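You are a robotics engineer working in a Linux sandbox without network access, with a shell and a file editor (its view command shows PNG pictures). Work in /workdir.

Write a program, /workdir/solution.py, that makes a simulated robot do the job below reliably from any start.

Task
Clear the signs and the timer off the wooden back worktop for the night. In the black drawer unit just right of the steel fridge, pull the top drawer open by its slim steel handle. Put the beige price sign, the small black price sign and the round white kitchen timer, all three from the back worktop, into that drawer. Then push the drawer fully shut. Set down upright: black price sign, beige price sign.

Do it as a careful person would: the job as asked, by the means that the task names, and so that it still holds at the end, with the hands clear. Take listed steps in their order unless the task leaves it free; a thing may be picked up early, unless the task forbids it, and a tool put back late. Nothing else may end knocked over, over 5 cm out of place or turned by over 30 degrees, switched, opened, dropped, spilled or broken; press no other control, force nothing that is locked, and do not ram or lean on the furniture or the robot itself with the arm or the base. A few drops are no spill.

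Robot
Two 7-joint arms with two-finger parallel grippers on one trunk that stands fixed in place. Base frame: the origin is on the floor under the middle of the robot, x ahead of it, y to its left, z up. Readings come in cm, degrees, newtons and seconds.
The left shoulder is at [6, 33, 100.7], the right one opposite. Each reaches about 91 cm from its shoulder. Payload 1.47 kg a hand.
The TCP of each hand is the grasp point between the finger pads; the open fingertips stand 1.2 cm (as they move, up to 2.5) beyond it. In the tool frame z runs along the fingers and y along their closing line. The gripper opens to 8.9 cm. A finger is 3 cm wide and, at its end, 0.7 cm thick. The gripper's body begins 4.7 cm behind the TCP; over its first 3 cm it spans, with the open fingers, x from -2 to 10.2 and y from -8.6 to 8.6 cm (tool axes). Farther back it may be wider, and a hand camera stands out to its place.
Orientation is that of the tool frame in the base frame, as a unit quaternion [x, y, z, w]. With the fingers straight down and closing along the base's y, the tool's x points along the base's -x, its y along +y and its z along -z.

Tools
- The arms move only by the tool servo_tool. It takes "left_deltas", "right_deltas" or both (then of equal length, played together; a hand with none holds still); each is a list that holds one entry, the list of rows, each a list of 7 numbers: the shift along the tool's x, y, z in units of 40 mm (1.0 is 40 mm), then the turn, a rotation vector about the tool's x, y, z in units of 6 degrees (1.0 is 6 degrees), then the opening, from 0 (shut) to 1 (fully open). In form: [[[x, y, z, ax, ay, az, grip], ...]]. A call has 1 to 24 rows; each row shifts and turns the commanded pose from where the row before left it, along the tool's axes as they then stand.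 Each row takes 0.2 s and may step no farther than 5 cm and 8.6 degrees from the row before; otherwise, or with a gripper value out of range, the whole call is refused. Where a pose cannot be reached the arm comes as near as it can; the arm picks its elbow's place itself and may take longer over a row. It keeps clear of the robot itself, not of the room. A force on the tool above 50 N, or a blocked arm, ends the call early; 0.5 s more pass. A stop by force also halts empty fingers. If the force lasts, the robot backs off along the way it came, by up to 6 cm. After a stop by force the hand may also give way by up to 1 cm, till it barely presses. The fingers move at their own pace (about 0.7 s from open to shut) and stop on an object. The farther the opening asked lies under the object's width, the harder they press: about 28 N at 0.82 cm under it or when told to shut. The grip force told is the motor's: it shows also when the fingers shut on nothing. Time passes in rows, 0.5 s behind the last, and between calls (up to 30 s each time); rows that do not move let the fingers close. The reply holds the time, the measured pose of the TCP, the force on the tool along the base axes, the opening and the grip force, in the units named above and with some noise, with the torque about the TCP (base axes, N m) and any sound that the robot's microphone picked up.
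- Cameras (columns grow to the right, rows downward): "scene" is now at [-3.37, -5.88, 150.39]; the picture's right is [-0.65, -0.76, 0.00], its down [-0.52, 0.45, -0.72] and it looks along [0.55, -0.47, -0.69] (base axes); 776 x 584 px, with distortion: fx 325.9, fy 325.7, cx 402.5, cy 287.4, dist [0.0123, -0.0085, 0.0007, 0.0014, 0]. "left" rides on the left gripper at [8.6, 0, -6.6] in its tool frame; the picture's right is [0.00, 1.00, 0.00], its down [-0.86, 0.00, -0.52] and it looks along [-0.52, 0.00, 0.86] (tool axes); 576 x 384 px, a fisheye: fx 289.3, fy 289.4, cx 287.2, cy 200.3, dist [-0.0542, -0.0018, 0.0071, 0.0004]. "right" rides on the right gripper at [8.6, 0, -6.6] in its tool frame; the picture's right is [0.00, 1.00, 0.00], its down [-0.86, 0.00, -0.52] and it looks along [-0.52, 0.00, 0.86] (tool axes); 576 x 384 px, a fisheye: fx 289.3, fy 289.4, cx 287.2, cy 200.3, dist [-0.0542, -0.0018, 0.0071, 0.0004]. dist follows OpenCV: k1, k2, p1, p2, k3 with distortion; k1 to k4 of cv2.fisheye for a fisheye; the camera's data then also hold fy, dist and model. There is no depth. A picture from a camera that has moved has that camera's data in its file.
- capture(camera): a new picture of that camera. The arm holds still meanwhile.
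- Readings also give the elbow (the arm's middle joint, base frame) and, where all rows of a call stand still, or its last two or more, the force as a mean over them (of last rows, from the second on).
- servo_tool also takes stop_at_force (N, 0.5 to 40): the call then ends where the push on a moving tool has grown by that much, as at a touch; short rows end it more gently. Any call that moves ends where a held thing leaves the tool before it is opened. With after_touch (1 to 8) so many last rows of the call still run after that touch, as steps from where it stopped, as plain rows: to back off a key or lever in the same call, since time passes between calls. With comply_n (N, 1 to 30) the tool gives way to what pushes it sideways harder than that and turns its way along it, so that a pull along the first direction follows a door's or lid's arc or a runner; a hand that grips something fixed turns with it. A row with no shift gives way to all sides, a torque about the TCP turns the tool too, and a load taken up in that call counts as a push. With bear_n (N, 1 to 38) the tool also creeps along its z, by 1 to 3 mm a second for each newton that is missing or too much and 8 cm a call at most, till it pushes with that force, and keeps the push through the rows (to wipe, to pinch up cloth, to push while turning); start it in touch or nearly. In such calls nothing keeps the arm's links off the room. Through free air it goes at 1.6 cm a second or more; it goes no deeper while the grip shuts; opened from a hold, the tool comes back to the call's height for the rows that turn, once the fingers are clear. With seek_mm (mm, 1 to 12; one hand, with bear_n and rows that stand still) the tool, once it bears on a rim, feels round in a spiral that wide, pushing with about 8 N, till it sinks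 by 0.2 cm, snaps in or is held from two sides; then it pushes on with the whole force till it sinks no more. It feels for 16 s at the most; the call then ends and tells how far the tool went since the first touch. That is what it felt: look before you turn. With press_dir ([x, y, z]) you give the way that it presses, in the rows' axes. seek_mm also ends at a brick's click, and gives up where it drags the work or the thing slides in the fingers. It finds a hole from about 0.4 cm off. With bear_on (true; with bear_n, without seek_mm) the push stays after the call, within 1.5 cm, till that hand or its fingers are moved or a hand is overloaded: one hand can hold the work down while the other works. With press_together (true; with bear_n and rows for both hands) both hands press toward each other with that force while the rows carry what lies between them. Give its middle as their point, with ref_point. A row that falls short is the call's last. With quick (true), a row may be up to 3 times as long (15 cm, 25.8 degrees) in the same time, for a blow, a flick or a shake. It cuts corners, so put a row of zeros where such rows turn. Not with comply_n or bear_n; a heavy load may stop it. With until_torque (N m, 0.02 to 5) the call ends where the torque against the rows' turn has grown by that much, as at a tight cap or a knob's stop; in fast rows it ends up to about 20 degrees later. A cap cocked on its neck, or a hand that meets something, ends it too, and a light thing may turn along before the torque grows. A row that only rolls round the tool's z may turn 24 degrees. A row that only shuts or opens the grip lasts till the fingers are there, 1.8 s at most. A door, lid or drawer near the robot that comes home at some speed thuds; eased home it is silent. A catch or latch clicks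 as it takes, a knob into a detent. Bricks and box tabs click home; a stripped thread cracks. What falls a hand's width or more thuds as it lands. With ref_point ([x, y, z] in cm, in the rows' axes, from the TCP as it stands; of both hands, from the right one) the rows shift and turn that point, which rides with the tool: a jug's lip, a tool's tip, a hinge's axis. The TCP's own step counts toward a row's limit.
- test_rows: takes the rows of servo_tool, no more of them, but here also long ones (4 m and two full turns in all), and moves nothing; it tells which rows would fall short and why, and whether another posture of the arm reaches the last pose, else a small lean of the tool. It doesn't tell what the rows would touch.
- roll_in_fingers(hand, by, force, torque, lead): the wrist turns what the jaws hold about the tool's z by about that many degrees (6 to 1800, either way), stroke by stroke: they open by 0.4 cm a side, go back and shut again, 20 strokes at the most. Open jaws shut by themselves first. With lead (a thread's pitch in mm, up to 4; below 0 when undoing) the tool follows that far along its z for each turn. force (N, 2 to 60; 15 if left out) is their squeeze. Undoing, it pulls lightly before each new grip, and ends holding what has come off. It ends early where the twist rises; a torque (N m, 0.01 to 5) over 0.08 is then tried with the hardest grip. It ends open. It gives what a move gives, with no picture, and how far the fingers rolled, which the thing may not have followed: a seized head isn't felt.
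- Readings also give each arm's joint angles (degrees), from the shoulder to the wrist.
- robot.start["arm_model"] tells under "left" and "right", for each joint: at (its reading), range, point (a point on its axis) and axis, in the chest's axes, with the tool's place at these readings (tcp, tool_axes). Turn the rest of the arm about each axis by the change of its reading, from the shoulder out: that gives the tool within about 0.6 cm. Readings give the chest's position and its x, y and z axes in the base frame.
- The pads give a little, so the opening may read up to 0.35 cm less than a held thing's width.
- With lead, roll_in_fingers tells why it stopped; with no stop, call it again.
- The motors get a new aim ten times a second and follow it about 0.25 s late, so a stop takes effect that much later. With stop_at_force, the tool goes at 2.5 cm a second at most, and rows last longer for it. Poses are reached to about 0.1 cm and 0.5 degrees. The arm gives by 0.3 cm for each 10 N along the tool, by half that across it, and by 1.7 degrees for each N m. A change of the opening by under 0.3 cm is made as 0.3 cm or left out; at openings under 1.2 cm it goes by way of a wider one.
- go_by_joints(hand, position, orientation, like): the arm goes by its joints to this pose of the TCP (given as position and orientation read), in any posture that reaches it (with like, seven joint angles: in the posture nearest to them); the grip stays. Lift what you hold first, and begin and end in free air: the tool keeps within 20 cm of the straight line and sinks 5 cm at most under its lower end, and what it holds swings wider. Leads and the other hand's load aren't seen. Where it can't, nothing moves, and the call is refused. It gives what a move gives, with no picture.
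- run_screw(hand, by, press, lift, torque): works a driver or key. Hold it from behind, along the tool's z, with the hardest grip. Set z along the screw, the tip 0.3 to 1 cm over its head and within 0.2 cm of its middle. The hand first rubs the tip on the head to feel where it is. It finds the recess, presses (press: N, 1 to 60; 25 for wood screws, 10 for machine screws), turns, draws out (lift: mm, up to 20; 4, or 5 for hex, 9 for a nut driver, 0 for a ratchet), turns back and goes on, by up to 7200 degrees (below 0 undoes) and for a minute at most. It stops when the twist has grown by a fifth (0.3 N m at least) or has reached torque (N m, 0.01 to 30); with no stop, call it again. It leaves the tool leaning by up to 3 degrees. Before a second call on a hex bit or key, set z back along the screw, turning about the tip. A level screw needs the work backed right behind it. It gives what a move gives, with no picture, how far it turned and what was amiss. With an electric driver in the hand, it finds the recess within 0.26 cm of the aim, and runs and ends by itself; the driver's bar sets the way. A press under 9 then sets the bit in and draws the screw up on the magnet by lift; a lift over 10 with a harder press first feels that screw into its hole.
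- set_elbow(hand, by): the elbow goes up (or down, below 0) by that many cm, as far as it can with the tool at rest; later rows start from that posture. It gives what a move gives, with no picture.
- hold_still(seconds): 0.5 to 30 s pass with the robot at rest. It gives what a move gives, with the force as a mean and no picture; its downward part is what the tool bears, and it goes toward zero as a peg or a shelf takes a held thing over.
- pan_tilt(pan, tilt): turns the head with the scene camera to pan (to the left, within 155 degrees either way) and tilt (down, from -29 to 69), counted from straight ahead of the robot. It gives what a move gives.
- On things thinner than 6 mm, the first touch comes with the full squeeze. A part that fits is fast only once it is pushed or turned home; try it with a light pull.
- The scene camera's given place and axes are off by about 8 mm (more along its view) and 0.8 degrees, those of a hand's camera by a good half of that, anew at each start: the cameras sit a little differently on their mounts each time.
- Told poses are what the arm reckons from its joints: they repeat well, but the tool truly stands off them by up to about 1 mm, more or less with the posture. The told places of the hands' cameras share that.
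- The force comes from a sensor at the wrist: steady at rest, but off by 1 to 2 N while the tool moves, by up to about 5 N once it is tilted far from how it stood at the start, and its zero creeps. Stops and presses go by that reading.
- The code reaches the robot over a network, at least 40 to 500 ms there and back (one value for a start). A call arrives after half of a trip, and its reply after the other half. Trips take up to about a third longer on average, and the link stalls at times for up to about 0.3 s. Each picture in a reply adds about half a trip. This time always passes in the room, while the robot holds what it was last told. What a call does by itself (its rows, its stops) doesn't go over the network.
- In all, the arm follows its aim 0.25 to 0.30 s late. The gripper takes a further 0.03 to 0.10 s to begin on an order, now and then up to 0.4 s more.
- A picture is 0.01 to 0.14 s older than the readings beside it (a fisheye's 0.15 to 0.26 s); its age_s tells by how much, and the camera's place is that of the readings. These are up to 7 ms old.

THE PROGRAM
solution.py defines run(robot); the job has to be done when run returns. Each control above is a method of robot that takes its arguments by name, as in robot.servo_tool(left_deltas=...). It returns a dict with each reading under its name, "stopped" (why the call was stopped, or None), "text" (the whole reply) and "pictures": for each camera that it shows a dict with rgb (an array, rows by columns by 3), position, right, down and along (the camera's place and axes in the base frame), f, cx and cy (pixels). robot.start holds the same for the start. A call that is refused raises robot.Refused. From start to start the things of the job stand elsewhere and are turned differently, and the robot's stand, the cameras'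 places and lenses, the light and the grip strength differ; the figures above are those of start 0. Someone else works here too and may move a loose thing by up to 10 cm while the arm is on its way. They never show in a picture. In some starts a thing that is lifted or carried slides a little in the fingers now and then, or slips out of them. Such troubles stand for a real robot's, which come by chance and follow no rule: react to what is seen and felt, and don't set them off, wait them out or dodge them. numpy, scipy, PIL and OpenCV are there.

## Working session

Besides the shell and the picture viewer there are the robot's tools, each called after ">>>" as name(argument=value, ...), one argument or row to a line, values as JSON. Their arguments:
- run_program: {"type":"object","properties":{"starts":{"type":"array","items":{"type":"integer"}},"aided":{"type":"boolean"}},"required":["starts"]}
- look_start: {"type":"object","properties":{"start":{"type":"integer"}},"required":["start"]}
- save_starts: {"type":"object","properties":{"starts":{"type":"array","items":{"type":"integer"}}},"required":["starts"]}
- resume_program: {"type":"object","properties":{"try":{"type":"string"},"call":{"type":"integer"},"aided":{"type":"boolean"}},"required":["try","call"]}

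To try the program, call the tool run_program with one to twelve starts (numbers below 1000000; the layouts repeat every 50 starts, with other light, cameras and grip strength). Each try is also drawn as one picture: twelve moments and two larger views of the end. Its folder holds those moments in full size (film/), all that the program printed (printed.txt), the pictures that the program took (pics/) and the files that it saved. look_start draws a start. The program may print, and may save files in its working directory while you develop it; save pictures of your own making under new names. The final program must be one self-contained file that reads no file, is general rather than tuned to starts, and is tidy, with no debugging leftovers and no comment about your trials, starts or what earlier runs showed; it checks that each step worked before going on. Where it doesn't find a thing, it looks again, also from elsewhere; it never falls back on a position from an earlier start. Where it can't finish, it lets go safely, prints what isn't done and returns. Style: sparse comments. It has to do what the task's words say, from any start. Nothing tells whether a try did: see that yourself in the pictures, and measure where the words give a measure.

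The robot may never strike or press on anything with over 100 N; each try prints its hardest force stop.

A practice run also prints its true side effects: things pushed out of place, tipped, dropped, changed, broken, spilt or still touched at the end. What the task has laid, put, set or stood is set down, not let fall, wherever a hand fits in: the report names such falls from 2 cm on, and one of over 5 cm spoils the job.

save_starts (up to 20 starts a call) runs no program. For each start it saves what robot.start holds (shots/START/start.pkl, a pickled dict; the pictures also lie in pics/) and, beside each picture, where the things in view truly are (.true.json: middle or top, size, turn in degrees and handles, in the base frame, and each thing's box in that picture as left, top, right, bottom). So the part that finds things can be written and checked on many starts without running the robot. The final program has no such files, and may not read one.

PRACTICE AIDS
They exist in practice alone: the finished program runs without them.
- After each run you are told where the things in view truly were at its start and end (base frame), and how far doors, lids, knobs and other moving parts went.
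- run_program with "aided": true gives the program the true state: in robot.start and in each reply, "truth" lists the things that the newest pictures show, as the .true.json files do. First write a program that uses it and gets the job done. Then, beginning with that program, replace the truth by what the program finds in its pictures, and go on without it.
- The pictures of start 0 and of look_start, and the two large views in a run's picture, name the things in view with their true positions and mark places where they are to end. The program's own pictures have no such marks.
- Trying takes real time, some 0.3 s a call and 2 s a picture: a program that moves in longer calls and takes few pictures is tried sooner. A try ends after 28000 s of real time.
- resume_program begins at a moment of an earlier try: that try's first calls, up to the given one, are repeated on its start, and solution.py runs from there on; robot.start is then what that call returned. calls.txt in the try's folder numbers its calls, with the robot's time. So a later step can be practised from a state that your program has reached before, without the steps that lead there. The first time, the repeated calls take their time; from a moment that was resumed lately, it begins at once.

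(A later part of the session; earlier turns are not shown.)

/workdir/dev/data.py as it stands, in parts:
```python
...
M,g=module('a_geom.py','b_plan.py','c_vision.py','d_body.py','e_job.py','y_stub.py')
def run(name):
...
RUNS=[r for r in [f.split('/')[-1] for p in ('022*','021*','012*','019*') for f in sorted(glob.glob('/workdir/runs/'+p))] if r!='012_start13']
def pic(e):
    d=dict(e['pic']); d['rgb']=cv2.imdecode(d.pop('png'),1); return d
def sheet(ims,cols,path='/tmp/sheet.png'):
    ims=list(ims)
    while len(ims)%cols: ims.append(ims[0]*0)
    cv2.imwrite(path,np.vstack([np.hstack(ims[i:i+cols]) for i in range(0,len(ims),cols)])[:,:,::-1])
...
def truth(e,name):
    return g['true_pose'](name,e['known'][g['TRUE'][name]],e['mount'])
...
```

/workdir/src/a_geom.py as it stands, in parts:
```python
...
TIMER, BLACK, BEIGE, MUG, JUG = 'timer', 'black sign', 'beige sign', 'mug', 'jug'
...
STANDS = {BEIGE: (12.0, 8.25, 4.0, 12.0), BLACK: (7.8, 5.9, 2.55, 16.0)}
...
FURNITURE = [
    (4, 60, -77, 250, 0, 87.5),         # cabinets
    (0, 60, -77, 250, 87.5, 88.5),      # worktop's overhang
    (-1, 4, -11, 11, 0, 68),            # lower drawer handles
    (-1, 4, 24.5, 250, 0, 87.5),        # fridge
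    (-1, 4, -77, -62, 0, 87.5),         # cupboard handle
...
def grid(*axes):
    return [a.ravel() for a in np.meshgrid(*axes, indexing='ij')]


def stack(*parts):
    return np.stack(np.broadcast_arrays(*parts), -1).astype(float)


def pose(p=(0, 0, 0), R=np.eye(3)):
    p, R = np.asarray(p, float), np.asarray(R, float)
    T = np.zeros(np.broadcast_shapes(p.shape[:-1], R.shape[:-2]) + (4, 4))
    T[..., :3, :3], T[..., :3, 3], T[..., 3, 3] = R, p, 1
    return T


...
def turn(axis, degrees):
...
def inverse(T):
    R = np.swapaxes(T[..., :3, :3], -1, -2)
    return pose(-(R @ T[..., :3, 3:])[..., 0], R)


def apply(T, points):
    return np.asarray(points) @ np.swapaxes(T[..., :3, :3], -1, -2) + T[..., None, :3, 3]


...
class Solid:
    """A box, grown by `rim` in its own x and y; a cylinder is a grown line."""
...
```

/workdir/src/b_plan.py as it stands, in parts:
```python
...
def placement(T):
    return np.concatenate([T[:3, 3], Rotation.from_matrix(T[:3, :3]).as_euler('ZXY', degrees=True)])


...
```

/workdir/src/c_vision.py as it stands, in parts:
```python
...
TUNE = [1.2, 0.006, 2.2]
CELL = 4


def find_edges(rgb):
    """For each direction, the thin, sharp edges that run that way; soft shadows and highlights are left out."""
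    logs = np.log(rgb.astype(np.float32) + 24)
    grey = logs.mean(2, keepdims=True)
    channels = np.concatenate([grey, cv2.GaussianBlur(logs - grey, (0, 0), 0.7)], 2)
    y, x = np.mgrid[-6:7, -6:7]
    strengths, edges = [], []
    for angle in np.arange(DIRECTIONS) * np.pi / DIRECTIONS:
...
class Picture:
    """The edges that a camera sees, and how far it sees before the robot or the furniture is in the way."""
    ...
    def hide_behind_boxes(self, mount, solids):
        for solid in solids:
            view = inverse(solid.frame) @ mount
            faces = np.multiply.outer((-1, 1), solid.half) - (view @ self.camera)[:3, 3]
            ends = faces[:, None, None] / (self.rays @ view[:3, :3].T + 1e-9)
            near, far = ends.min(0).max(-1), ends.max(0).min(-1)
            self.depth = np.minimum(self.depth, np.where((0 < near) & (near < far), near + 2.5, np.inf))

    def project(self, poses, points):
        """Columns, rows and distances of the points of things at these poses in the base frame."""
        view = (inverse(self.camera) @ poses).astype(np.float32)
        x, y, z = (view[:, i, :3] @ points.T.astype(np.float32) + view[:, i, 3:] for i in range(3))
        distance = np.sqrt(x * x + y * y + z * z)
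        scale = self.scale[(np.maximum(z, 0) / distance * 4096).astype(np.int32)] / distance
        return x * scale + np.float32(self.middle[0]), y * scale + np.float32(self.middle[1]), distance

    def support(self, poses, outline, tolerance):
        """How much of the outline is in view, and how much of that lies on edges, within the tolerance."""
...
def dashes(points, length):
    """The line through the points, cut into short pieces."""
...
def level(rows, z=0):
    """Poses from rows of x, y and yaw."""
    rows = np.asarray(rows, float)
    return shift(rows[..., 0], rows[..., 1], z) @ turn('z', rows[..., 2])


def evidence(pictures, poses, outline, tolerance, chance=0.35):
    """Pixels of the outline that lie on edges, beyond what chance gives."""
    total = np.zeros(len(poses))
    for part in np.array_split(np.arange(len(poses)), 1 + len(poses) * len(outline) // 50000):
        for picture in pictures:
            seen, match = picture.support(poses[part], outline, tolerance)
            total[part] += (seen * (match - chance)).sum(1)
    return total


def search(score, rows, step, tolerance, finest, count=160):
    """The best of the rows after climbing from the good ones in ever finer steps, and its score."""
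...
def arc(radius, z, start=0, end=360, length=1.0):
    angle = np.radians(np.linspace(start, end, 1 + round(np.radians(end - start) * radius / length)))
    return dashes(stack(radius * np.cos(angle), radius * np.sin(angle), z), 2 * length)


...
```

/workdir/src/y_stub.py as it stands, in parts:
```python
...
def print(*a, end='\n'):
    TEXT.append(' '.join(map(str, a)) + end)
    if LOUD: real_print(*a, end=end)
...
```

```bash
cd /workdir; cat src/y_stub.py; cat dev/fake.py dev/offline.py dev/all.sh; ls dev runs
```

```text
import pickle, time
np.set_printoptions(precision=1, suppress=True, linewidth=220)
NAMES = {'beige price sign': BEIGE, 'price sign': BLACK, 'kitchen timer': TIMER, 'mug': MUG, 'milk jug': JUG}
OFF = {BEIGE: (0, -1.85), BLACK: (0, -1.15), TIMER: (0, 0), MUG: (-1.9, 0), JUG: (-1.9, 0)}
DRAWER = 'top right back counter drawer'
LOG = []; QUIET = ()
TEXT = []; real_print = print
def print(*a, end='\n'):
    TEXT.append(' '.join(map(str, a)) + end)
    if LOUD: real_print(*a, end=end)
LOUD = False
def log(*a):
    if a[0] in QUIET: return
    print(*a)
TRUE = {v: k for k, v in NAMES.items()}
def true_pose(name, t, mount):
    c = apply(mount, [t['centre']])[0]; yaw = t['yaw'] + placement(mount)[3]; z = WORKTOP if c[2] > 88 else DRAWER_FLOOR
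    if name not in STANDS: return pose((c[0], c[1], z)) @ turn('z', yaw) @ shift(*OFF[name])
    att = min((UPRIGHT, ON_BACK, ON_FACE), key=lambda a: abs(np.degrees(np.arccos(resting(name, a)[2, 2])) - t['tilt']))
    T = turn('z', yaw + 180 * (att == ON_FACE)) @ resting(name, att)
    o = c - apply(T, [(0, -OFF[name][1], t['size'][2] / 2)])[0]
    return pose((o[0], o[1], z)) @ T
class Aided(Job):
    def take(self, r):
        for t in r.get('truth') or []:
            old = self.truth.get(t['name'])
            if t['name'] in NAMES and old and np.linalg.norm(np.subtract(old['centre'], t['centre'])) > 0.3 and t['centre'][2] > 88 and abs(t['foot_top_z'][0] - 91) < 0.2 and t['tilt'] == 0 == old['tilt']:
                'pinch' in QUIET or print('   MOVED', t['name'], old['centre'], old['yaw'], '->', t['centre'], t['yaw'], t['tilt'])
            self.truth[t['name']] = t
    def note(self, label, cam):
        r = self.body.robot.capture(camera=cam); self.take(r)
        self.keep(label, cam, r['pictures'][cam], r.get('truth'))
        self.tell(label)
    def keep(self, label, cam, d, truth):
        d = dict(d); d['png'] = cv2.imencode('.png', d.pop('rgb'))[1]
        LOG.append(dict(label=label, cam=cam, pic=d, truth=truth, known=dict(self.truth), mount=self.body.mount,
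                        reading={k: v for k, v in self.body.reading.items() if k not in ('pictures', 'truth', 'text', 'arm_model')}))
    def tell(self, label):
        key = label.split(' ', 1)[-1]
        for n, k in NAMES.items():
            if k == key and n in self.truth and 'pinch' not in QUIET:
                t = self.truth[n]; c = apply(self.body.mount, [t['centre']])[0]
                h = min(HANDS, key=lambda h: np.linalg.norm(self.body.tool(h)[:3, 3] - c))
                print('  ', label, 't', self.body.reading['time_s'], c, 'in hand', apply(inverse(self.body.tool(h)), [c])[0], 'yaw', t['yaw'], 'tilt', t['tilt'], t['foot_top_z'])
    def find_counter(self):
        self.truth = {}; self.take(self.body.robot.start)
        d = self.truth[DRAWER]; a = unit(np.array(d['axis'], float))
        o = np.array(d['handles'][0]) - a * d['now']
        self.body.set_mount(inverse(pose((o[0], o[1], 0)) @ turn('z', np.degrees(np.arctan2(-a[1], -a[0])))))
        self.out = d['now']
        for cam, d in self.body.robot.start.get('pictures', {}).items(): self.keep('start', cam, d, self.body.robot.start.get('truth'))
    def update(self):
        for n, k in NAMES.items():
            if n in self.truth:
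                t = self.truth[n]
                self.things[k] = true_pose(k, t, self.body.mount)
    def peek(self, name, hand, F):
        if 'peek' in QUIET: return
        self.take(self.body.robot.capture(camera=hand)); t = self.truth[TRUE[name]]; tip = apply(inverse(F) @ self.body.tool(hand), [(0, 0, FINGERTIP)])[0]
        print('(%.1f %.1f F%.0f t%d)' % (tip[1], tip[2], self.body.force(hand)[2], t['tilt']), end='')
    def head(self, target):
        p = apply(inverse(self.body.mount), [target])[0] - (-3, 0, 150)
        self.body.reading = self.body.robot.pan_tilt(pan=float(np.degrees(np.arctan2(p[1], p[0]))), tilt=float(np.degrees(np.arctan2(-p[2], np.hypot(p[0], p[1])))))
    def survey(self):
        self.update()
        self.park('left'); self.park('right'); self.park('left')
        self.head((5, 0, 88)); self.note('scene', 'scene')
        for target, heading, pitch, distance in (((0, 0, 78), 0, 35, 36), ((14, 18, 93), -20, 55, 38), ((26, 12, 93), 10, 68, 36), ((18, 8, 93), 35, 48, 40), ((18, -8, 93), -30, 48, 40), ((18, -22, 93), 15, 50, 38), ((20, -26, 93), -50, 52, 36)):
            hand = self.view(target, heading, pitch, distance)
            if hand: self.note('survey', hand)
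            else: print('no view', target)
            self.update()
    def look_at(self, name):
        self.update()
        T = self.things[name]
        for h in (-35, 30):
            hand = self.view(T[:3, 3] + (0, 0, 3), h - 15 * (T[1, 3] < -20), 62 if in_drawer(T) else 52, 25, spread=3)
            if hand: self.note('look ' + name, hand)
        self.update()
    def measure_drawer(self, hand):
        print('drawer felt', round(self.out, 2), 'true', self.truth[DRAWER]['now'])
        self.out = self.truth[DRAWER]['now']
    def check_drawer(self):
        for y in (8, -8):
            hand = self.view((3.5 - self.out / 2, y, 80), -4 * y, 70, 34, spread=3)
            if hand: self.note('drawer', hand)
def run(robot):
    job = Aided(robot); res = 'ok'; t0 = time.time()
    try:
        job.run()
    except Failure as e:
        res = 'FAILURE %s' % e
    finally:
        job.note('end', 'scene'); robot.pan_tilt(pan=150, tilt=-20)
        open('notes.txt', 'w').write(''.join(TEXT)); real_print(res)
        pickle.dump(LOG, open('log.pkl', 'wb'))
"""Kinematic stand-in for the robot, for planner checks."""
import sys,time,pickle,copy; sys.path[:0]=['/workdir/dev']
import numpy as np
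from truth import load,frame
def module(*files):
    g={'__name__':'sol'}; src=''.join(open('/workdir/src/'+f).read() for f in files); open('/tmp/sol_%d.py'%__import__('os').getpid(),'w').write(src)
    exec(compile(src,'/tmp/sol_%d.py'%__import__('os').getpid(),'exec'),g); return type('M',(),{k:staticmethod(v) if callable(v) else v for k,v in g.items() if not k.startswith('__')}),g
class Refused(Exception): pass
class Fake:
    Refused=Refused
    def __init__(s,M,i):
        s.M=M; st,th=load(i); s.start=dict(st); s.arms={h:M.Arm(st,h) for h in M.HANDS}
        s.q={h:np.array(st[h+'_joint angles'],float) for h in M.HANDS}; s.w={h:8.9 for h in M.HANDS}; s.t=0; s.calls=0; s.obj=None
        o,yaw=frame(th); s.mount=M.inverse(M.pose((*o,0))@M.turn('z',yaw)); s.th=th; s.rng=np.random.default_rng(i); s.expect=0
    def reading(s,stopped=None):
        r={'stopped':stopped,'text':'','time_s':round(s.t,1)}; s.calls+=1
        for h,a in s.arms.items():
            T=a.tool(s.q[h])[0]; r[h+'_position']=T[:3,3].tolist(); r[h+'_orientation']=s.M.Rotation.from_matrix(T[:3,:3]).as_quat().tolist()
            r[h+'_joint angles']=s.q[h].tolist(); r[h+'_grip_width']=max(s.w[h],s.expect) if s.w[h]<0.1 else s.w[h]; r[h+'_wrist_force']=[0,0,0]
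        return r
    def go_by_joints(s,hand,position,orientation,like):
        q=np.array(like)+s.rng.normal(size=7)*0.7; T=s.arms[hand].tool(np.array(like))
        q,ok=s.arms[hand].solve(T,q[None]); s.q[hand]=q[0]; s.t+=2; return s.reading()
    def pan_tilt(s,pan,tilt): return s.reading()
    def servo_tool(s,left_deltas=None,right_deltas=None,**o):
        h='left' if left_deltas else 'right'; rows=np.array((left_deltas or right_deltas)[0]); a=s.arms[h]; T=a.tool(s.q[h])[0]
        assert len(rows)<=24 and (np.linalg.norm(rows[:,:3],axis=1)<=1.25).all() and (np.linalg.norm(rows[:,3:6],axis=1)<=8.6/6).all() and (rows[:,6]>=0).all() and (rows[:,6]<=1).all()
        for r in rows:
            T=T@s.M.pose(r[:3]*4,s.M.Rotation.from_rotvec(r[3:6]*6,degrees=True).as_matrix())
            q,ok=a.solve(T[None],s.q[h][None]); s.q[h]=q[0]; s.w[h]=r[6]*8.9; s.t+=.2
            if not ok[0]: s.short=getattr(s,'short',0)+1
        s.t+=.6; return s.reading()
from fake import *
M,g=module('a_geom.py','b_plan.py','d_body.py','e_job.py','y_stub.py')
class Off(g['Aided']):
    def note(s,label,cam):
        r=s.body.robot
        if label=='handle': r.expect=1.17
        if label.startswith('pre '): r.expect=M.GRIP_WIDTHS[label[4:]]
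    def keep(s,*a): pass
    def take(s,r): s.truth=dict(s.body.robot.th)
    def update(s):
        if not s.things: super().update()
    def measure_drawer(s,hand): s.out=max(s.out,0) if s.out>1.5 else 0
tr=M.Body.travel
def travel(s,hand,goal,solids):
    t=time.time(); c=s.robot.calls; q0=s.joints(hand); ok=tr(s,hand,goal,solids)
    if not ok or time.time()-t>2.5: print('  travel',hand,ok,round(time.time()-t,1),s.robot.calls-c,q0.round(),goal.round(),s.arms[hand].clearance(np.array([q0,goal]),s.opening[hand],solids))
    
    return ok
g['Body'].travel=travel
g['LOUD']=True
g['log']=lambda *a: print(' ',*a) if a[0]=='plan' else None
for i in map(int,sys.argv[1:]):
    r=Fake(M,i); j=Off(r); t=time.time(); print('start',i)
    try: j.run()
    except M.Failure as e: print('  FAILURE',e)
    print('  done',round(time.time()-t),'s; sim',round(r.t),'calls',r.calls,'short',getattr(r,'short',0),flush=True)
export OMP_NUM_THREADS=1 OPENBLAS_NUM_THREADS=1; (python3 dev/offline.py $(seq 0 14) > /tmp/o1.txt 2>&1 &  python3 dev/offline.py $(seq 15 29) > /tmp/o2.txt 2>&1; wait); cat /tmp/o1.txt /tmp/o2.txt | grep -v "^  plan" | cut -c1-190 | paste -sd' ' | sed 's/start/\nstart/g; s/  */ /g'
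dev:
__pycache__
all.sh
base.py
build.sh
caps.txt
carve.pkl
carve.py
carve2.py
data.py
fake.py
fing.py
lines.py
lint.py
mont.py
offfall.py
offline.py
ov.py
prof.py
sheet.py
t1.py
t2.py
t3.py
t4.py
t5.py
t6.py
tc.py
truth.py
viz.py

runs:
003_start4
004_start4
005_start4
006_start4
007_start4
008_start4
009_start4
010_start4
011_start4
012_start0
012_start1
012_start13
012_start17
012_start2
012_start23
012_start26
012_start5
013_start23
014_start5
015_start5
016_start5
017_start5
018_start5
019_start53
019_start56
019_start57
019_start58
019_start59
019_start60
019_start61
019_start62
019_start64
019_start72
019_start73
019_start78
020_start61
021_start61
022_start53
022_start56
022_start57
022_start58
022_start59
022_start60
022_start62
022_start64
022_start65
022_start66
022_start72
022_start78
023_start66
024_start66
```

```bash
cd /workdir/dev; cat sheet.py; cat prof.py | head -60; python3 -c "
from data import *
L=run('022_start57')
print([(i,e['label'],e['cam']) for i,e in enumerate(L)])
ims=[pic(e)['rgb'] for e in L if e['cam']!='scene' and e['label'] in ('survey','look beige sign','look black sign')][:12]
sheet(ims,3)
"
```

```text
import sys,pickle,cv2,numpy as np
L=pickle.load(open(f'/workdir/runs/{sys.argv[1]}/log.pkl','rb')); keys=sys.argv[2].split(','); cols=int(sys.argv[3]) if len(sys.argv)>3 else 3
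ims=[]
for i,e in enumerate(L):
    if any(e['label'].startswith(k) for k in keys) and e['cam']!='scene':
        im=cv2.imdecode(e['pic']['png'],1)[:,:,::-1].copy(); cv2.putText(im,f"{i} {e['label']}",(5,375),0,0.6,(0,255,255),2); ims.append(im)
while len(ims)%cols: ims.append(ims[0]*0)
cv2.imwrite('/tmp/sheet.png',np.vstack([np.hstack(ims[i:i+cols]) for i in range(0,len(ims),cols)]))
from data import *
from scipy import ndimage
r=np.arange
R,Z=M.grid(r(1.5,5,.1),r(-.5,11.5,.1)); a=np.radians(r(-60,61,15))
acc={}
def add(k,s,m): 
    s=np.minimum(s,8); n,d=acc.get(k,(0,0)); acc[k]=(n+(s*m).sum(1),d+s.sum(1))
def scaled(T,sx,z): 
    S=np.tile(np.eye(4),(len(sx),1,1)); S[:,0,0]=S[:,1,1]=sx; S[:,2,3]=z; return T@S
A,B=M.grid(r(-1,9.5,.05),r(-.8,.8,.1)); W,Bw=M.grid(r(2.5,7,.05),r(-.8,.8,.1))
for n in RUNS[:13][int(sys.argv[1])::2]:
    for e in run(n):
        if e['label'].startswith(('survey','look')):
            P=picture(e); del e['P']; inv=M.inverse(e['mount'])
            for name in (M.TIMER,M.MUG,M.JUG,M.BEIGE,M.BLACK):
                t=e['known'].get(g['TRUE'][name])
                if not t or t['tilt']>1 or t['name'] not in [x['name'] for x in e['truth']]: continue
                T=inv@truth(e,name); d=P.camera[:3,3]-T[:3,3]
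                if np.linalg.norm(d)>50: continue
                if name in M.STANDS:
                    T=T@M.turn('x',-M.STANDS[name][3]); w,l=M.STANDS[name][:2]
                    add((name,'h'),*P.support(T@M.shift(0,B,A),M.dashes([(-w*.4,0,0),(w*.4,0,0)],1),.05))
                    for s in (-1,1): add((name,'v'),*P.support(T@M.shift(s*W,Bw,0),M.dashes([(0,0,.15*l),(0,0,.85*l)],1),.05))
                else:
                    F=M.pose(T[:3,3])@M.turn('z',np.degrees(np.arctan2(d[1],d[0])))
                    for k,s in (('front',1),('back',-1)): add((name,k),*P.support(scaled(F,R,Z),M.dashes(M.stack(s*np.cos(a),np.sin(a),0),9),.05))
                    for s in (-1,1): add((name,'side'),*P.support(F@M.shift(0,s*R,Z),M.dashes([(0,0,-.5),(0,0,.5)],9),.05))
pickle.dump(acc,open(f'/tmp/prof{sys.argv[1]}.pkl','wb'))
[(0, 'start', 'scene'), (1, 'start', 'right'), (2, 'start', 'left'), (3, 'scene', 'scene'), (4, 'survey', 'left'), (5, 'survey', 'left'), (6, 'survey', 'left'), (7, 'survey', 'right'), (8, 'survey', 'left'), (9, 'survey', 'right'), (10, 'survey', 'left'), (11, 'handle', 'left'), (12, 'let go', 'left'), (13, 'look beige sign', 'left'), (14, 'look beige sign', 'left'), (15, 'pre beige sign', 'right'), (16, 'near beige sign', 'right'), (17, 'pinch beige sign', 'right'), (18, 'lift beige sign', 'right'), (19, 'above beige sign', 'scene'), (20, 'put beige sign', 'right'), (21, 'look beige sign', 'right'), (22, 'look beige sign', 'left'), (23, 'look black sign', 'left'), (24, 'look black sign', 'right'), (25, 'pre black sign', 'right'), (26, 'near black sign', 'right'), (27, 'pinch black sign', 'right'), (28, 'lift black sign', 'right'), (29, 'above black sign', 'scene'), (30, 'put black sign', 'right'), (31, 'look black sign', 'right'), (32, 'look black sign',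 'left'), (33, 'look timer', 'left'), (34, 'look timer', 'left'), (35, 'pre timer', 'right'), (36, 'near timer', 'right'), (37, 'pinch timer', 'right'), (38, 'lift timer', 'right'), (39, 'above timer', 'scene'), (40, 'put timer', 'right'), (41, 'look timer', 'right'), (42, 'look timer', 'left'), (43, 'handle', 'left'), (44, 'let go', 'left'), (45, 'handle', 'right'), (46, 'let go', 'right'), (47, 'end', 'scene')]
```

View /tmp/sheet.png

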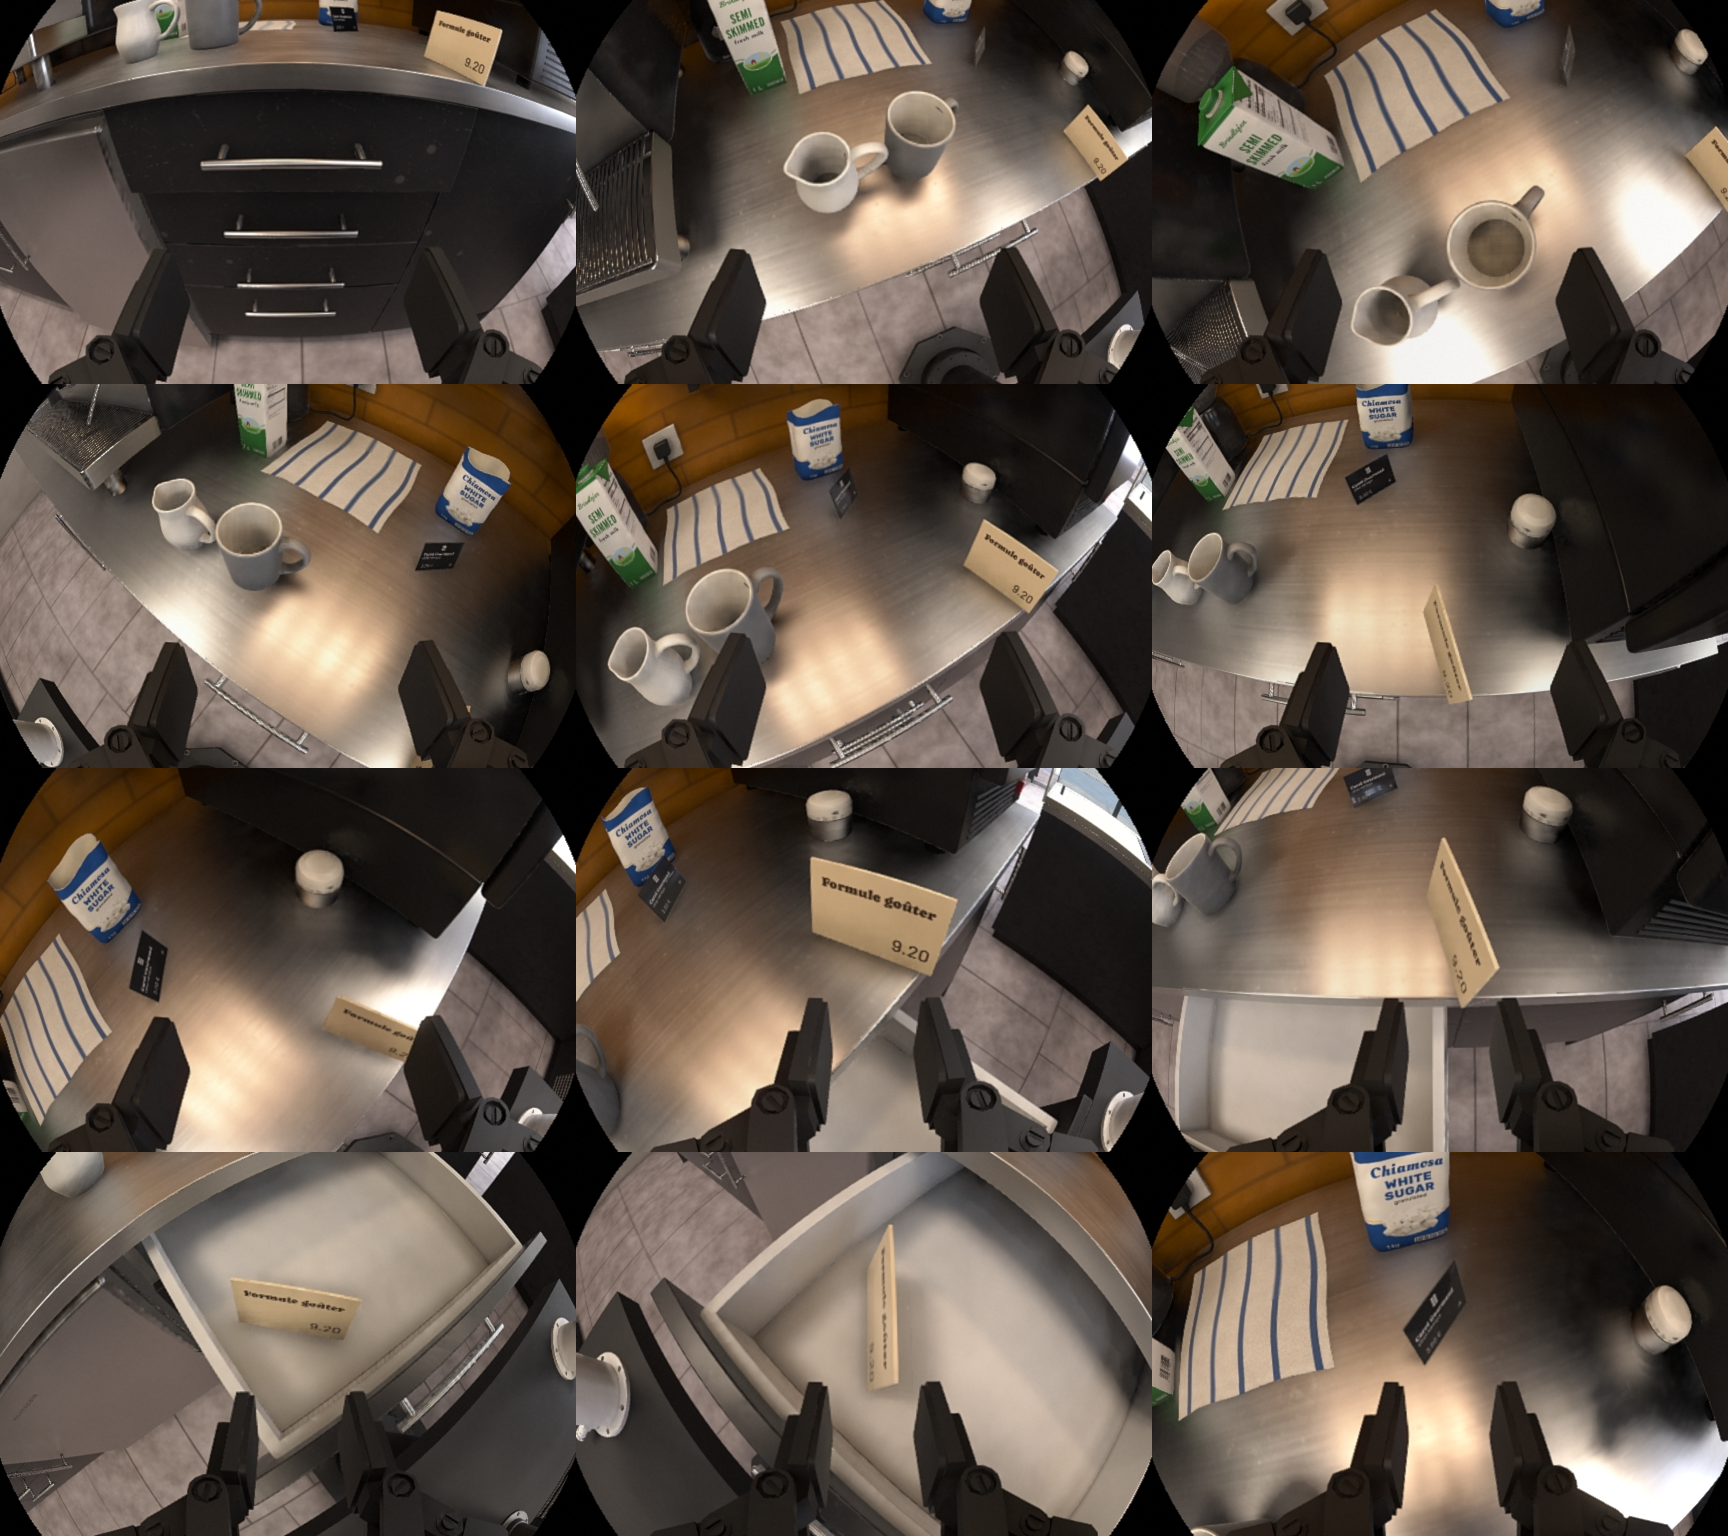

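```bash
cd /workdir; python3 - <<'E'
s=open('src/c_vision.py').read()
s=s.replace('''def evidence(pictures, poses, outline, tolerance, chance=0.35):
    """Pixels of the outline that lie on edges, beyond what chance gives."""
    total = np.zeros(len(poses))
    for part in np.array_split(np.arange(len(poses)), 1 + len(poses) * len(outline) // 50000):
        for picture in pictures:
            seen, match = picture.support(poses[part], outline, tolerance)
            total[part] += (seen * (match - chance)).sum(1)
    return total
''','''def tally(pictures, poses, outline, tolerance, round_part=None):
    """Pixels of the outline in view and pixels of it on edges; the round part faces each camera."""
    total = np.zeros((2, len(poses)))
    for part in np.array_split(np.arange(len(poses)), 1 + len(poses) * (len(outline) + 20) // 60000):
        for picture in pictures:
            pieces = [(poses[part], outline)] * bool(len(outline))
            if round_part is not None:
                x, y, _ = (picture.camera[:3, 3] - poses[part, :3, 3]).T
                pieces.append((pose(poses[part, :3, 3]) @ turn('z', np.degrees(np.arctan2(y, x))), round_part))
            for piece in pieces:
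                seen, match = picture.support(*piece, tolerance)
                total[:, part] += seen.sum(1), (seen * match).sum(1)
    return total


def evidence(pictures, poses, outline, tolerance, chance=0.35, round_part=None):
    """Pixels of the outline that lie on edges, beyond what chance gives."""
    seen, matched = tally(pictures, poses, outline, tolerance, round_part)
    return matched - chance * seen
''')
s+='''

def thing_outline(name):
    """The edges that turn with the thing, and those of its round body as seen from +x."""
    if name in STANDS:
        half, low, high = CARDS[name]
        card = stack((-half, half, half, -half, -half), 0, (low, low, high, high, low))
        return dashes(apply(turn('x', -STANDS[name][3]), card), high / 7), None
    side, arcs, handle = ROUND_THINGS[name]
    sides = [dashes([(0, sign * r, z) for r, z in side], 1.0) for sign in (-1, 1)]
    return (dashes([(r, 0, z) for r, z in handle], 1.0) if handle else (),
            np.concatenate(sides + [arc(*a) for a in arcs]))
'''
s=s.replace("CELL = 4\n","""CELL = 4
# A sign's card: half its width, its lower and upper edge.
CARDS = {BEIGE: (6.0, 0.1, 8.3), BLACK: (3.7, 0.3, 5.7)}
# Radius and height along the side; arcs, counted from the viewer; radius and height along the handle.
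ROUND_THINGS = {
    TIMER: ([(3.0, 0.2), (3.2, 3.5), (3.1, 5.2)], [(3.0, 0.1, -80, 80), (3.1, 3.5, -70, 70), (2.8, 5.8, 100, 260)], []),
    MUG: ([(3.7, 0.5), (3.9, 9.2)], [(3.7, 0.3, -80, 80), (3.8, 9.5, 0, 360)], [(4.2, 8.5), (6.3, 8.3), (7.5, 6.5), (7.2, 4), (4.2, 1.7)]),
    JUG: ([(3.1, 0.3), (3.7, 3.5), (3.3, 7), (2.8, 8.3), (2.9, 10)], [(3.0, 0.4, -70, 70), (2.9, 10.1, 0, 360)], [(3.2, 9), (5.5, 9), (6.8, 7), (6.3, 4.5), (4, 2.8)]),
}
""")
open('src/c_vision.py','w').write(s)
E
cat > dev/td.py <<'E'
from data import *
import sys
def pics(L,sel):
    P=[]
    for e in L:
        if sel(e):
            p=picture(e); p.hide_behind_boxes(e['mount'],[M.Solid(M.WORKTOP_SLAB)]+[M.Solid(r) for r in M.FURNITURE[5:12]]); P.append(p)
    return P
def err(T,U): 
    return np.append((T-U)[:2,3],(M.placement(T)[3]-M.placement(U)[3]+180)%360-180)
if __name__=='__main__':
  for n in RUNS[int(sys.argv[1]):int(sys.argv[2]):int(sys.argv[3])]:
    L=run(n); S=[e for e in L if e['label']=='survey']; P=pics(S,lambda e:True); inv=M.inverse(S[0]['mount']); print(n,len(P))
    for name in (M.MUG,M.JUG,M.BEIGE,M.BLACK,M.TIMER):
        O,R=M.thing_outline(name); t=time.time()
        rows=M.stack(*M.grid(np.arange(2,41,1.5),np.arange(-37,40,1.5),np.arange(0,360,12) if name in M.STANDS else [0]))
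        Ou=O if name in M.STANDS else ()
        def score(rows,tol): return M.evidence(P,inv@M.level(rows,91),Ou[::2] if tol>0.7 else Ou,tol,0.4,R)
        row,v=M.search(score,rows,(1.5,1.5,12*(name in M.STANDS)),0.8,0.15)
        T=truth(S[-1],name); far=np.hypot(*(rows[:,:2]-T[:2,3]).T)>5
        row2,v2=M.search(score,rows[far],(1.5,1.5,12*(name in M.STANDS)),0.8,0.15)
        if name in (M.MUG,M.JUG):
            r=np.tile(row,(72,1)); r[:,2]=np.arange(72)*5; row=r[M.evidence(P,inv@M.level(r,91),O,0.3,0.4).argmax()]
        a=M.tally(P,inv@M.level(row[None],91),Ou,0.15,R)[:,0]; b=M.tally(P,inv@M.level(row2[None],91),Ou,0.15,R)[:,0]
        print('  %-11s'%name,err(M.level(row),T).round(1),'v %.0f seen %.0f frac %.2f'%(v,a[0],a[1]/a[0]),'| 2nd',row2.round(),err(M.level(row2),T).round(),'v %.0f frac %.2f'%(v2,b[1]/max(b[0],1)),'%.1fs'%(time.time()-t),flush=True)
E
cd dev; export OMP_NUM_THREADS=1 OPENBLAS_NUM_THREADS=1; (python3 td.py 0 13 2 > /tmp/a1.txt 2>&1 & python3 td.py 1 13 2 > /tmp/a2.txt 2>&1; wait); cat /tmp/a1.txt /tmp/a2.txt
```

```text
022_start53 7
  mug         [-0.  -0.1 -5. ] v 736 seen 2106 frac 0.75 | 2nd [38. 27.  0.] [24. 19. 70.] v 48 frac 0.46 0.2s
  jug         [0.1 0.1 5. ] v 295 seen 1348 frac 0.62 | 2nd [40. 28.  0.] [26.  8. 90.] v 34 frac 0.53 0.1s
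  beige sign  [ 0.1  0.4 -0.3] v 574 seen 1235 frac 0.86 | 2nd [-0.  1. 93.] [ -7.  18. -52.] v 341 frac 0.67 0.8s
  black sign  [0.1 0.1 0.1] v 261 seen 799 frac 0.73 | 2nd [-0. -1. 97.] [-18.  17.  16.] v 188 frac 0.65 0.7s
  timer       [  0.1   0.  150. ] v 397 seen 1122 frac 0.75 | 2nd [39. 27.  0.] [ 14.  49. 150.] v 51 frac 0.60 0.1s
022_start57 7
  mug         [  0.3  -0.1 -10. ] v 695 seen 1775 frac 0.79 | 2nd [39. 28.  0.] [25. 16. 70.] v 54 frac 0.50 0.2s
  jug         [ 0.1 -0.3  5. ] v 406 seen 1478 frac 0.67 | 2nd [14. 11.  0.] [  1. -13.  90.] v 56 frac 0.44 0.1s
  beige sign  [ 0.  -0.1  2.2] v 490 seen 1346 frac 0.76 | 2nd [ 0. -8. 91.] [  -5.   13. -104.] v 292 frac 0.62 0.8s
  black sign  [-0.1 -0.2 -0.2] v 356 seen 878 frac 0.81 | 2nd [  7. -21. 199.] [ -23.   -9. -110.] v 209 frac 0.62 0.7s
  timer       [ 0.3 -0.1 -1. ] v 299 seen 1040 frac 0.69 | 2nd [39. 27.  0.] [16. 61. -1.] v 48 frac 0.56 0.1s
022_start59 7
  mug         [0.3 0.1 5. ] v 518 seen 1546 frac 0.73 | 2nd [39. 28.  0.] [25.  1. 70.] v 59 frac 0.52 0.2s
  jug         [0.2 0.3 5. ] v 263 seen 957 frac 0.68 | 2nd [39. 27.  0.] [ 26. -12.  90.] v 47 frac 0.54 0.1s
  beige sign  [ 0.1  0.1 -0.8] v 507 seen 1507 frac 0.74 | 2nd [ -0. -10.  90.] [-22. -10. 106.] v 384 frac 0.76 0.8s
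  black sign  [0.  0.1 1.2] v 315 seen 777 frac 0.81 | 2nd [ 20.   1. 342.] [ -7. -20.  76.] v 213 frac 0.62 0.8s
  timer       [ 0.3  0.3 31. ] v 422 seen 1284 frac 0.73 | 2nd [40. 27.  0.] [21. 41. 31.] v 77 frac 0.75 0.1s
022_start62 7
  mug         [-0. -0.  5.] v 570 seen 1634 frac 0.75 | 2nd [38. 28.  0.] [24.  6. 70.] v 25 frac 0.44 0.2s
  jug         [-0.  -0.1 10. ] v 362 seen 1253 frac 0.69 | 2nd [39. 28.  0.] [26. -7. 90.] v 40 frac 0.56 0.1s
  beige sign  [0.1 0.1 1.1] v 535 seen 1638 frac 0.73 | 2nd [ 19.  -8. 214.] [3. 2. 1.] v 124 frac 0.48 0.8s
  black sign  [-0.1  0.1  0.9] v 488 seen 1045 frac 0.87 | 2nd [ 18.  -8. 220.] [  2. -16. -34.] v 220 frac 0.61 0.7s
  timer       [ 0.1 -0.  35. ] v 329 seen 1273 frac 0.66 | 2nd [39. 27.  0.] [21. 50. 35.] v 59 frac 0.64 0.1s
022_start65 7
  mug         [  0.2  -0.1 -10. ] v 636 seen 1780 frac 0.76 | 2nd [39. 28.  0.] [28. 12. 70.] v 29 frac 0.45 0.2s
  jug         [ 0.1 -0.1 -5. ] v 291 seen 1121 frac 0.66 | 2nd [39. 27.  0.] [30. -0. 90.] v 43 frac 0.57 0.1s
  beige sign  [ 0.2  0.1 -0. ] v 413 seen 1207 frac 0.74 | 2nd [ 0. -2. 90.] [ -7.  10. 131.] v 344 frac 0.68 0.8s
  black sign  [ 0.   0.3 -4.1] v 282 seen 877 frac 0.72 | 2nd [ 0. -3. 88.] [ -1.  -4. 140.] v 189 frac 0.65 0.7s
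  timer       [ 0.1 -0.1 68. ] v 351 seen 1270 frac 0.68 | 2nd [39. 27.  0.] [15. 41. 68.] v 49 frac 0.61 0.1s
022_start72 7
  mug         [ 0.3 -0.1  5. ] v 584 seen 1643 frac 0.76 | 2nd [40. 34.  0.] [25. 15. 70.] v 3 frac 0.85 0.2s
  jug         [ 0.3 -0.1  5. ] v 350 seen 1187 frac 0.69 | 2nd [40. 28.  0.] [27. -3. 90.] v 24 frac 0.50 0.1s
  beige sign  [ 0.1 -0.  -0. ] v 566 seen 1492 frac 0.78 | 2nd [ 0. -0. 93.] [ -11.   22. -168.] v 346 frac 0.71 0.7s
  black sign  [ 0.1 -0.1 -0.2] v 495 seen 971 frac 0.91 | 2nd [ 0. -1. 91.] [ -3.  -8. 172.] v 248 frac 0.70 0.8s
  timer       [ 0.3  0.  14. ] v 429 seen 1211 frac 0.75 | 2nd [40. 27.  0.] [12. 36. 14.] v 31 frac 0.53 0.1s
021_start61 7
  mug         [  0.3   0.3 -10. ] v 511 seen 1444 frac 0.75 | 2nd [14. 34.  0.] [-1. 13. 70.] v 54 frac 0.44 0.2s
  jug         [ 0.2  0.3 -5. ] v 320 seen 1284 frac 0.65 | 2nd [38. 27.  0.] [25. -6. 90.] v 27 frac 0.46 0.1s
  beige sign  [0.2 0.5 0.8] v 370 seen 1313 frac 0.68 | 2nd [ 0.  0. 90.] [-27.  15. -26.] v 296 frac 0.64 0.7s
  black sign  [0.2 0.3 1.3] v 362 seen 961 frac 0.78 | 2nd [ 0.  1. 90.] [-17.  -6. -85.] v 176 frac 0.63 0.7s
  timer       [   0.3    0.1 -137. ] v 437 seen 1147 frac 0.78 | 2nd [39. 27.  0.] [  30.   56. -137.] v 41 frac 0.60 0.1s
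022_start56 7
  mug         [  0.    0.1 -10. ] v 480 seen 1591 frac 0.70 | 2nd [38. 28.  0.] [24.  8. 70.] v 25 frac 0.44 0.2s
  jug         [-0.1 -0.   5. ] v 248 seen 1046 frac 0.64 | 2nd [39. 28.  0.] [26. -4. 90.] v 38 frac 0.59 0.1s
  beige sign  [-0.   0.3 -0.5] v 435 seen 1398 frac 0.71 | 2nd [-0. -2. 92.] [-20.  24.  21.] v 315 frac 0.67 0.7s
  black sign  [0.2 0.1 1.6] v 277 seen 847 frac 0.73 | 2nd [ 0. -9. 88.] [-20.   8.  93.] v 104 frac 0.55 0.6s
  timer       [ 0.1 -0.  12. ] v 443 seen 1106 frac 0.80 | 2nd [39. 27.  0.] [36. 43. 12.] v 49 frac 0.54 0.1s
022_start58 7
  mug         [ -0.1   0.2 -10. ] v 592 seen 1699 frac 0.75 | 2nd [37. 29.  0.] [17. 13. 70.] v 46 frac 0.46 0.2s
  jug         [-0.2  0.2  5. ] v 345 seen 1367 frac 0.65 | 2nd [38. 28.  0.] [20. -0. 90.] v 31 frac 0.50 0.1s
  beige sign  [-0.2  0.4  0.2] v 446 seen 1277 frac 0.75 | 2nd [-0. -0. 93.] [-31.   9.  44.] v 310 frac 0.68 0.7s
  black sign  [0.3 0.1 1.9] v 226 seen 752 frac 0.70 | 2nd [ 35.  24. 180.] [21. 46. 71.] v 106 frac 0.58 0.7s
  timer       [ 0.2  0.4 67. ] v 322 seen 996 frac 0.72 | 2nd [39. 28.  0.] [ 2. 51. 67.] v 48 frac 0.67 0.1s
022_start60 7
  mug         [-0.  -0.2 -5. ] v 598 seen 2121 frac 0.68 | 2nd [39. 27.  0.] [24. 20. 70.] v 36 frac 0.45 0.2s
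  jug         [  0.2  -0.  -10. ] v 238 seen 1292 frac 0.58 | 2nd [40. 27.  0.] [27.  8. 90.] v 27 frac 0.49 0.1s
  beige sign  [0.1 0.1 0.1] v 393 seen 1244 frac 0.72 | 2nd [-0. -8. 93.] [  -3.    4. -135.] v 249 frac 0.66 0.7s
  black sign  [ 0.2 -0.2  2.2] v 235 seen 960 frac 0.64 | 2nd [  5. -11. 230.] [-23.   2.  19.] v 194 frac 0.64 0.7s
  timer       [ 0.3 -0.2 89. ] v 340 seen 1150 frac 0.70 | 2nd [39. 27.  0.] [21. 50. 89.] v 36 frac 0.55 0.1s
022_start64 7
  mug         [-0.  -0.2  5. ] v 532 seen 1585 frac 0.74 | 2nd [38. 27.  0.] [24.  1. 70.] v 38 frac 0.45 0.1s
  jug         [ 0.2 -0.2  5. ] v 233 seen 1217 frac 0.59 | 2nd [38. 28.  0.] [ 25. -10.  90.] v 16 frac 0.44 0.2s
  beige sign  [-0.1  0.3 -0. ] v 362 seen 1403 frac 0.66 | 2nd [-0.  9. 87.] [-20.   1.  -6.] v 304 frac 0.65 0.7s
  black sign  [ 0.1  0.2 -0.9] v 339 seen 916 frac 0.77 | 2nd [ 34.  23. 177.] [ 24.  15. -57.] v 109 frac 0.57 0.7s
  timer       [  0.1  -0.  176. ] v 404 seen 1318 frac 0.71 | 2nd [39. 27.  0.] [ 23.  41. 176.] v 67 frac 0.61 0.1s
022_start66 7
  mug         [-0.1  0.1 -5. ] v 614 seen 1766 frac 0.75 | 2nd [37. 28.  0.] [23. 16. 70.] v 37 frac 0.46 0.2s
  jug         [-0.1  0.1  5. ] v 377 seen 1307 frac 0.69 | 2nd [39. 28.  0.] [26.  3. 90.] v 30 frac 0.49 0.1s
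  beige sign  [0.4 0.2 0.5] v 428 seen 1229 frac 0.75 | 2nd [-0. -0. 93.] [-31.  10.  92.] v 285 frac 0.64 0.7s
  black sign  [ 0.   0.1 -0.3] v 317 seen 773 frac 0.81 | 2nd [ 29. -10.   2.] [16. 10. 17.] v 139 frac 0.57 0.8s
  timer       [-0.   0.2 41. ] v 406 seen 1144 frac 0.75 | 2nd [39. 27.  0.] [24. 56. 41.] v 38 frac 0.61 0.1s
022_start78 7
  mug         [-0.1  0.  -5. ] v 717 seen 1968 frac 0.76 | 2nd [38. 27.  0.] [24. 22. 70.] v 47 frac 0.47 0.1s
  jug         [-0.1  0.2  5. ] v 343 seen 1462 frac 0.63 | 2nd [39. 28.  0.] [26. 10. 90.] v 31 frac 0.51 0.1s
  beige sign  [-0.   0.2  0.3] v 270 seen 793 frac 0.74 | 2nd [-0. -5. 92.] [-32.  20. -45.] v 138 frac 0.52 0.7s
  black sign  [-0.   0.2 -2.7] v 184 seen 684 frac 0.67 | 2nd [ 42. -11.  86.] [28. 15. 37.] v 115 frac 0.56 0.6s
  timer       [-0.1  0.3 -6. ] v 454 seen 1133 frac 0.80 | 2nd [39. 27.  0.] [33. 43. -6.] v 28 frac 0.51 0.1s
```

```bash
cd /workdir/dev; cat > tcol.py <<'E'
from data import *
ims={M.BEIGE:[],M.BLACK:[]}
for n in RUNS[:13]:
    L=run(n)
    for name in ims:
        got={}
        for e in L:
            if e['label'].startswith(('survey','look '+name)) and g['TRUE'][name] in [x['name'] for x in e['truth']]:
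                d=pic(e); P=M.Picture.__new__(M.Picture)
                T=M.inverse(e['mount'])@truth(e,name)@M.turn('x',-M.STANDS[name][3]); h,lo,hi=M.CARDS[name]
                cam=M.apply(M.inverse(T),[d['position']])[0]-(0,0,hi/2); c=cam[1]/np.linalg.norm(cam)
                k=('front' if c<0 else 'back', e['known'][g['TRUE'][name]]['centre'][2]<88)
                if abs(c)>0.25 and (k not in got or abs(c)/np.linalg.norm(cam)>got[k][0]): got[k]=(abs(c)/np.linalg.norm(cam),e,T)
        for k,(c,e,T) in got.items():
            P=picture(e); h,lo,hi=M.CARDS[name]
            z,x=M.grid(np.linspace(hi*1.25,-hi*.25,96),np.linspace(-h*1.3,h*1.3,128)); u,v,_=P.project(T[None],M.stack(x,0,z))
            im=cv2.remap(P.rgb,u.reshape(96,128),v.reshape(96,128),1); cv2.putText(im,n[-2:]+k[0][0],(1,10),0,.35,(0,255,0)); ims[name].append(im); del e['P']
sheet(ims[M.BEIGE]+ims[M.BLACK],12)
E
python3 tcol.py
```

```text
(no output)
```

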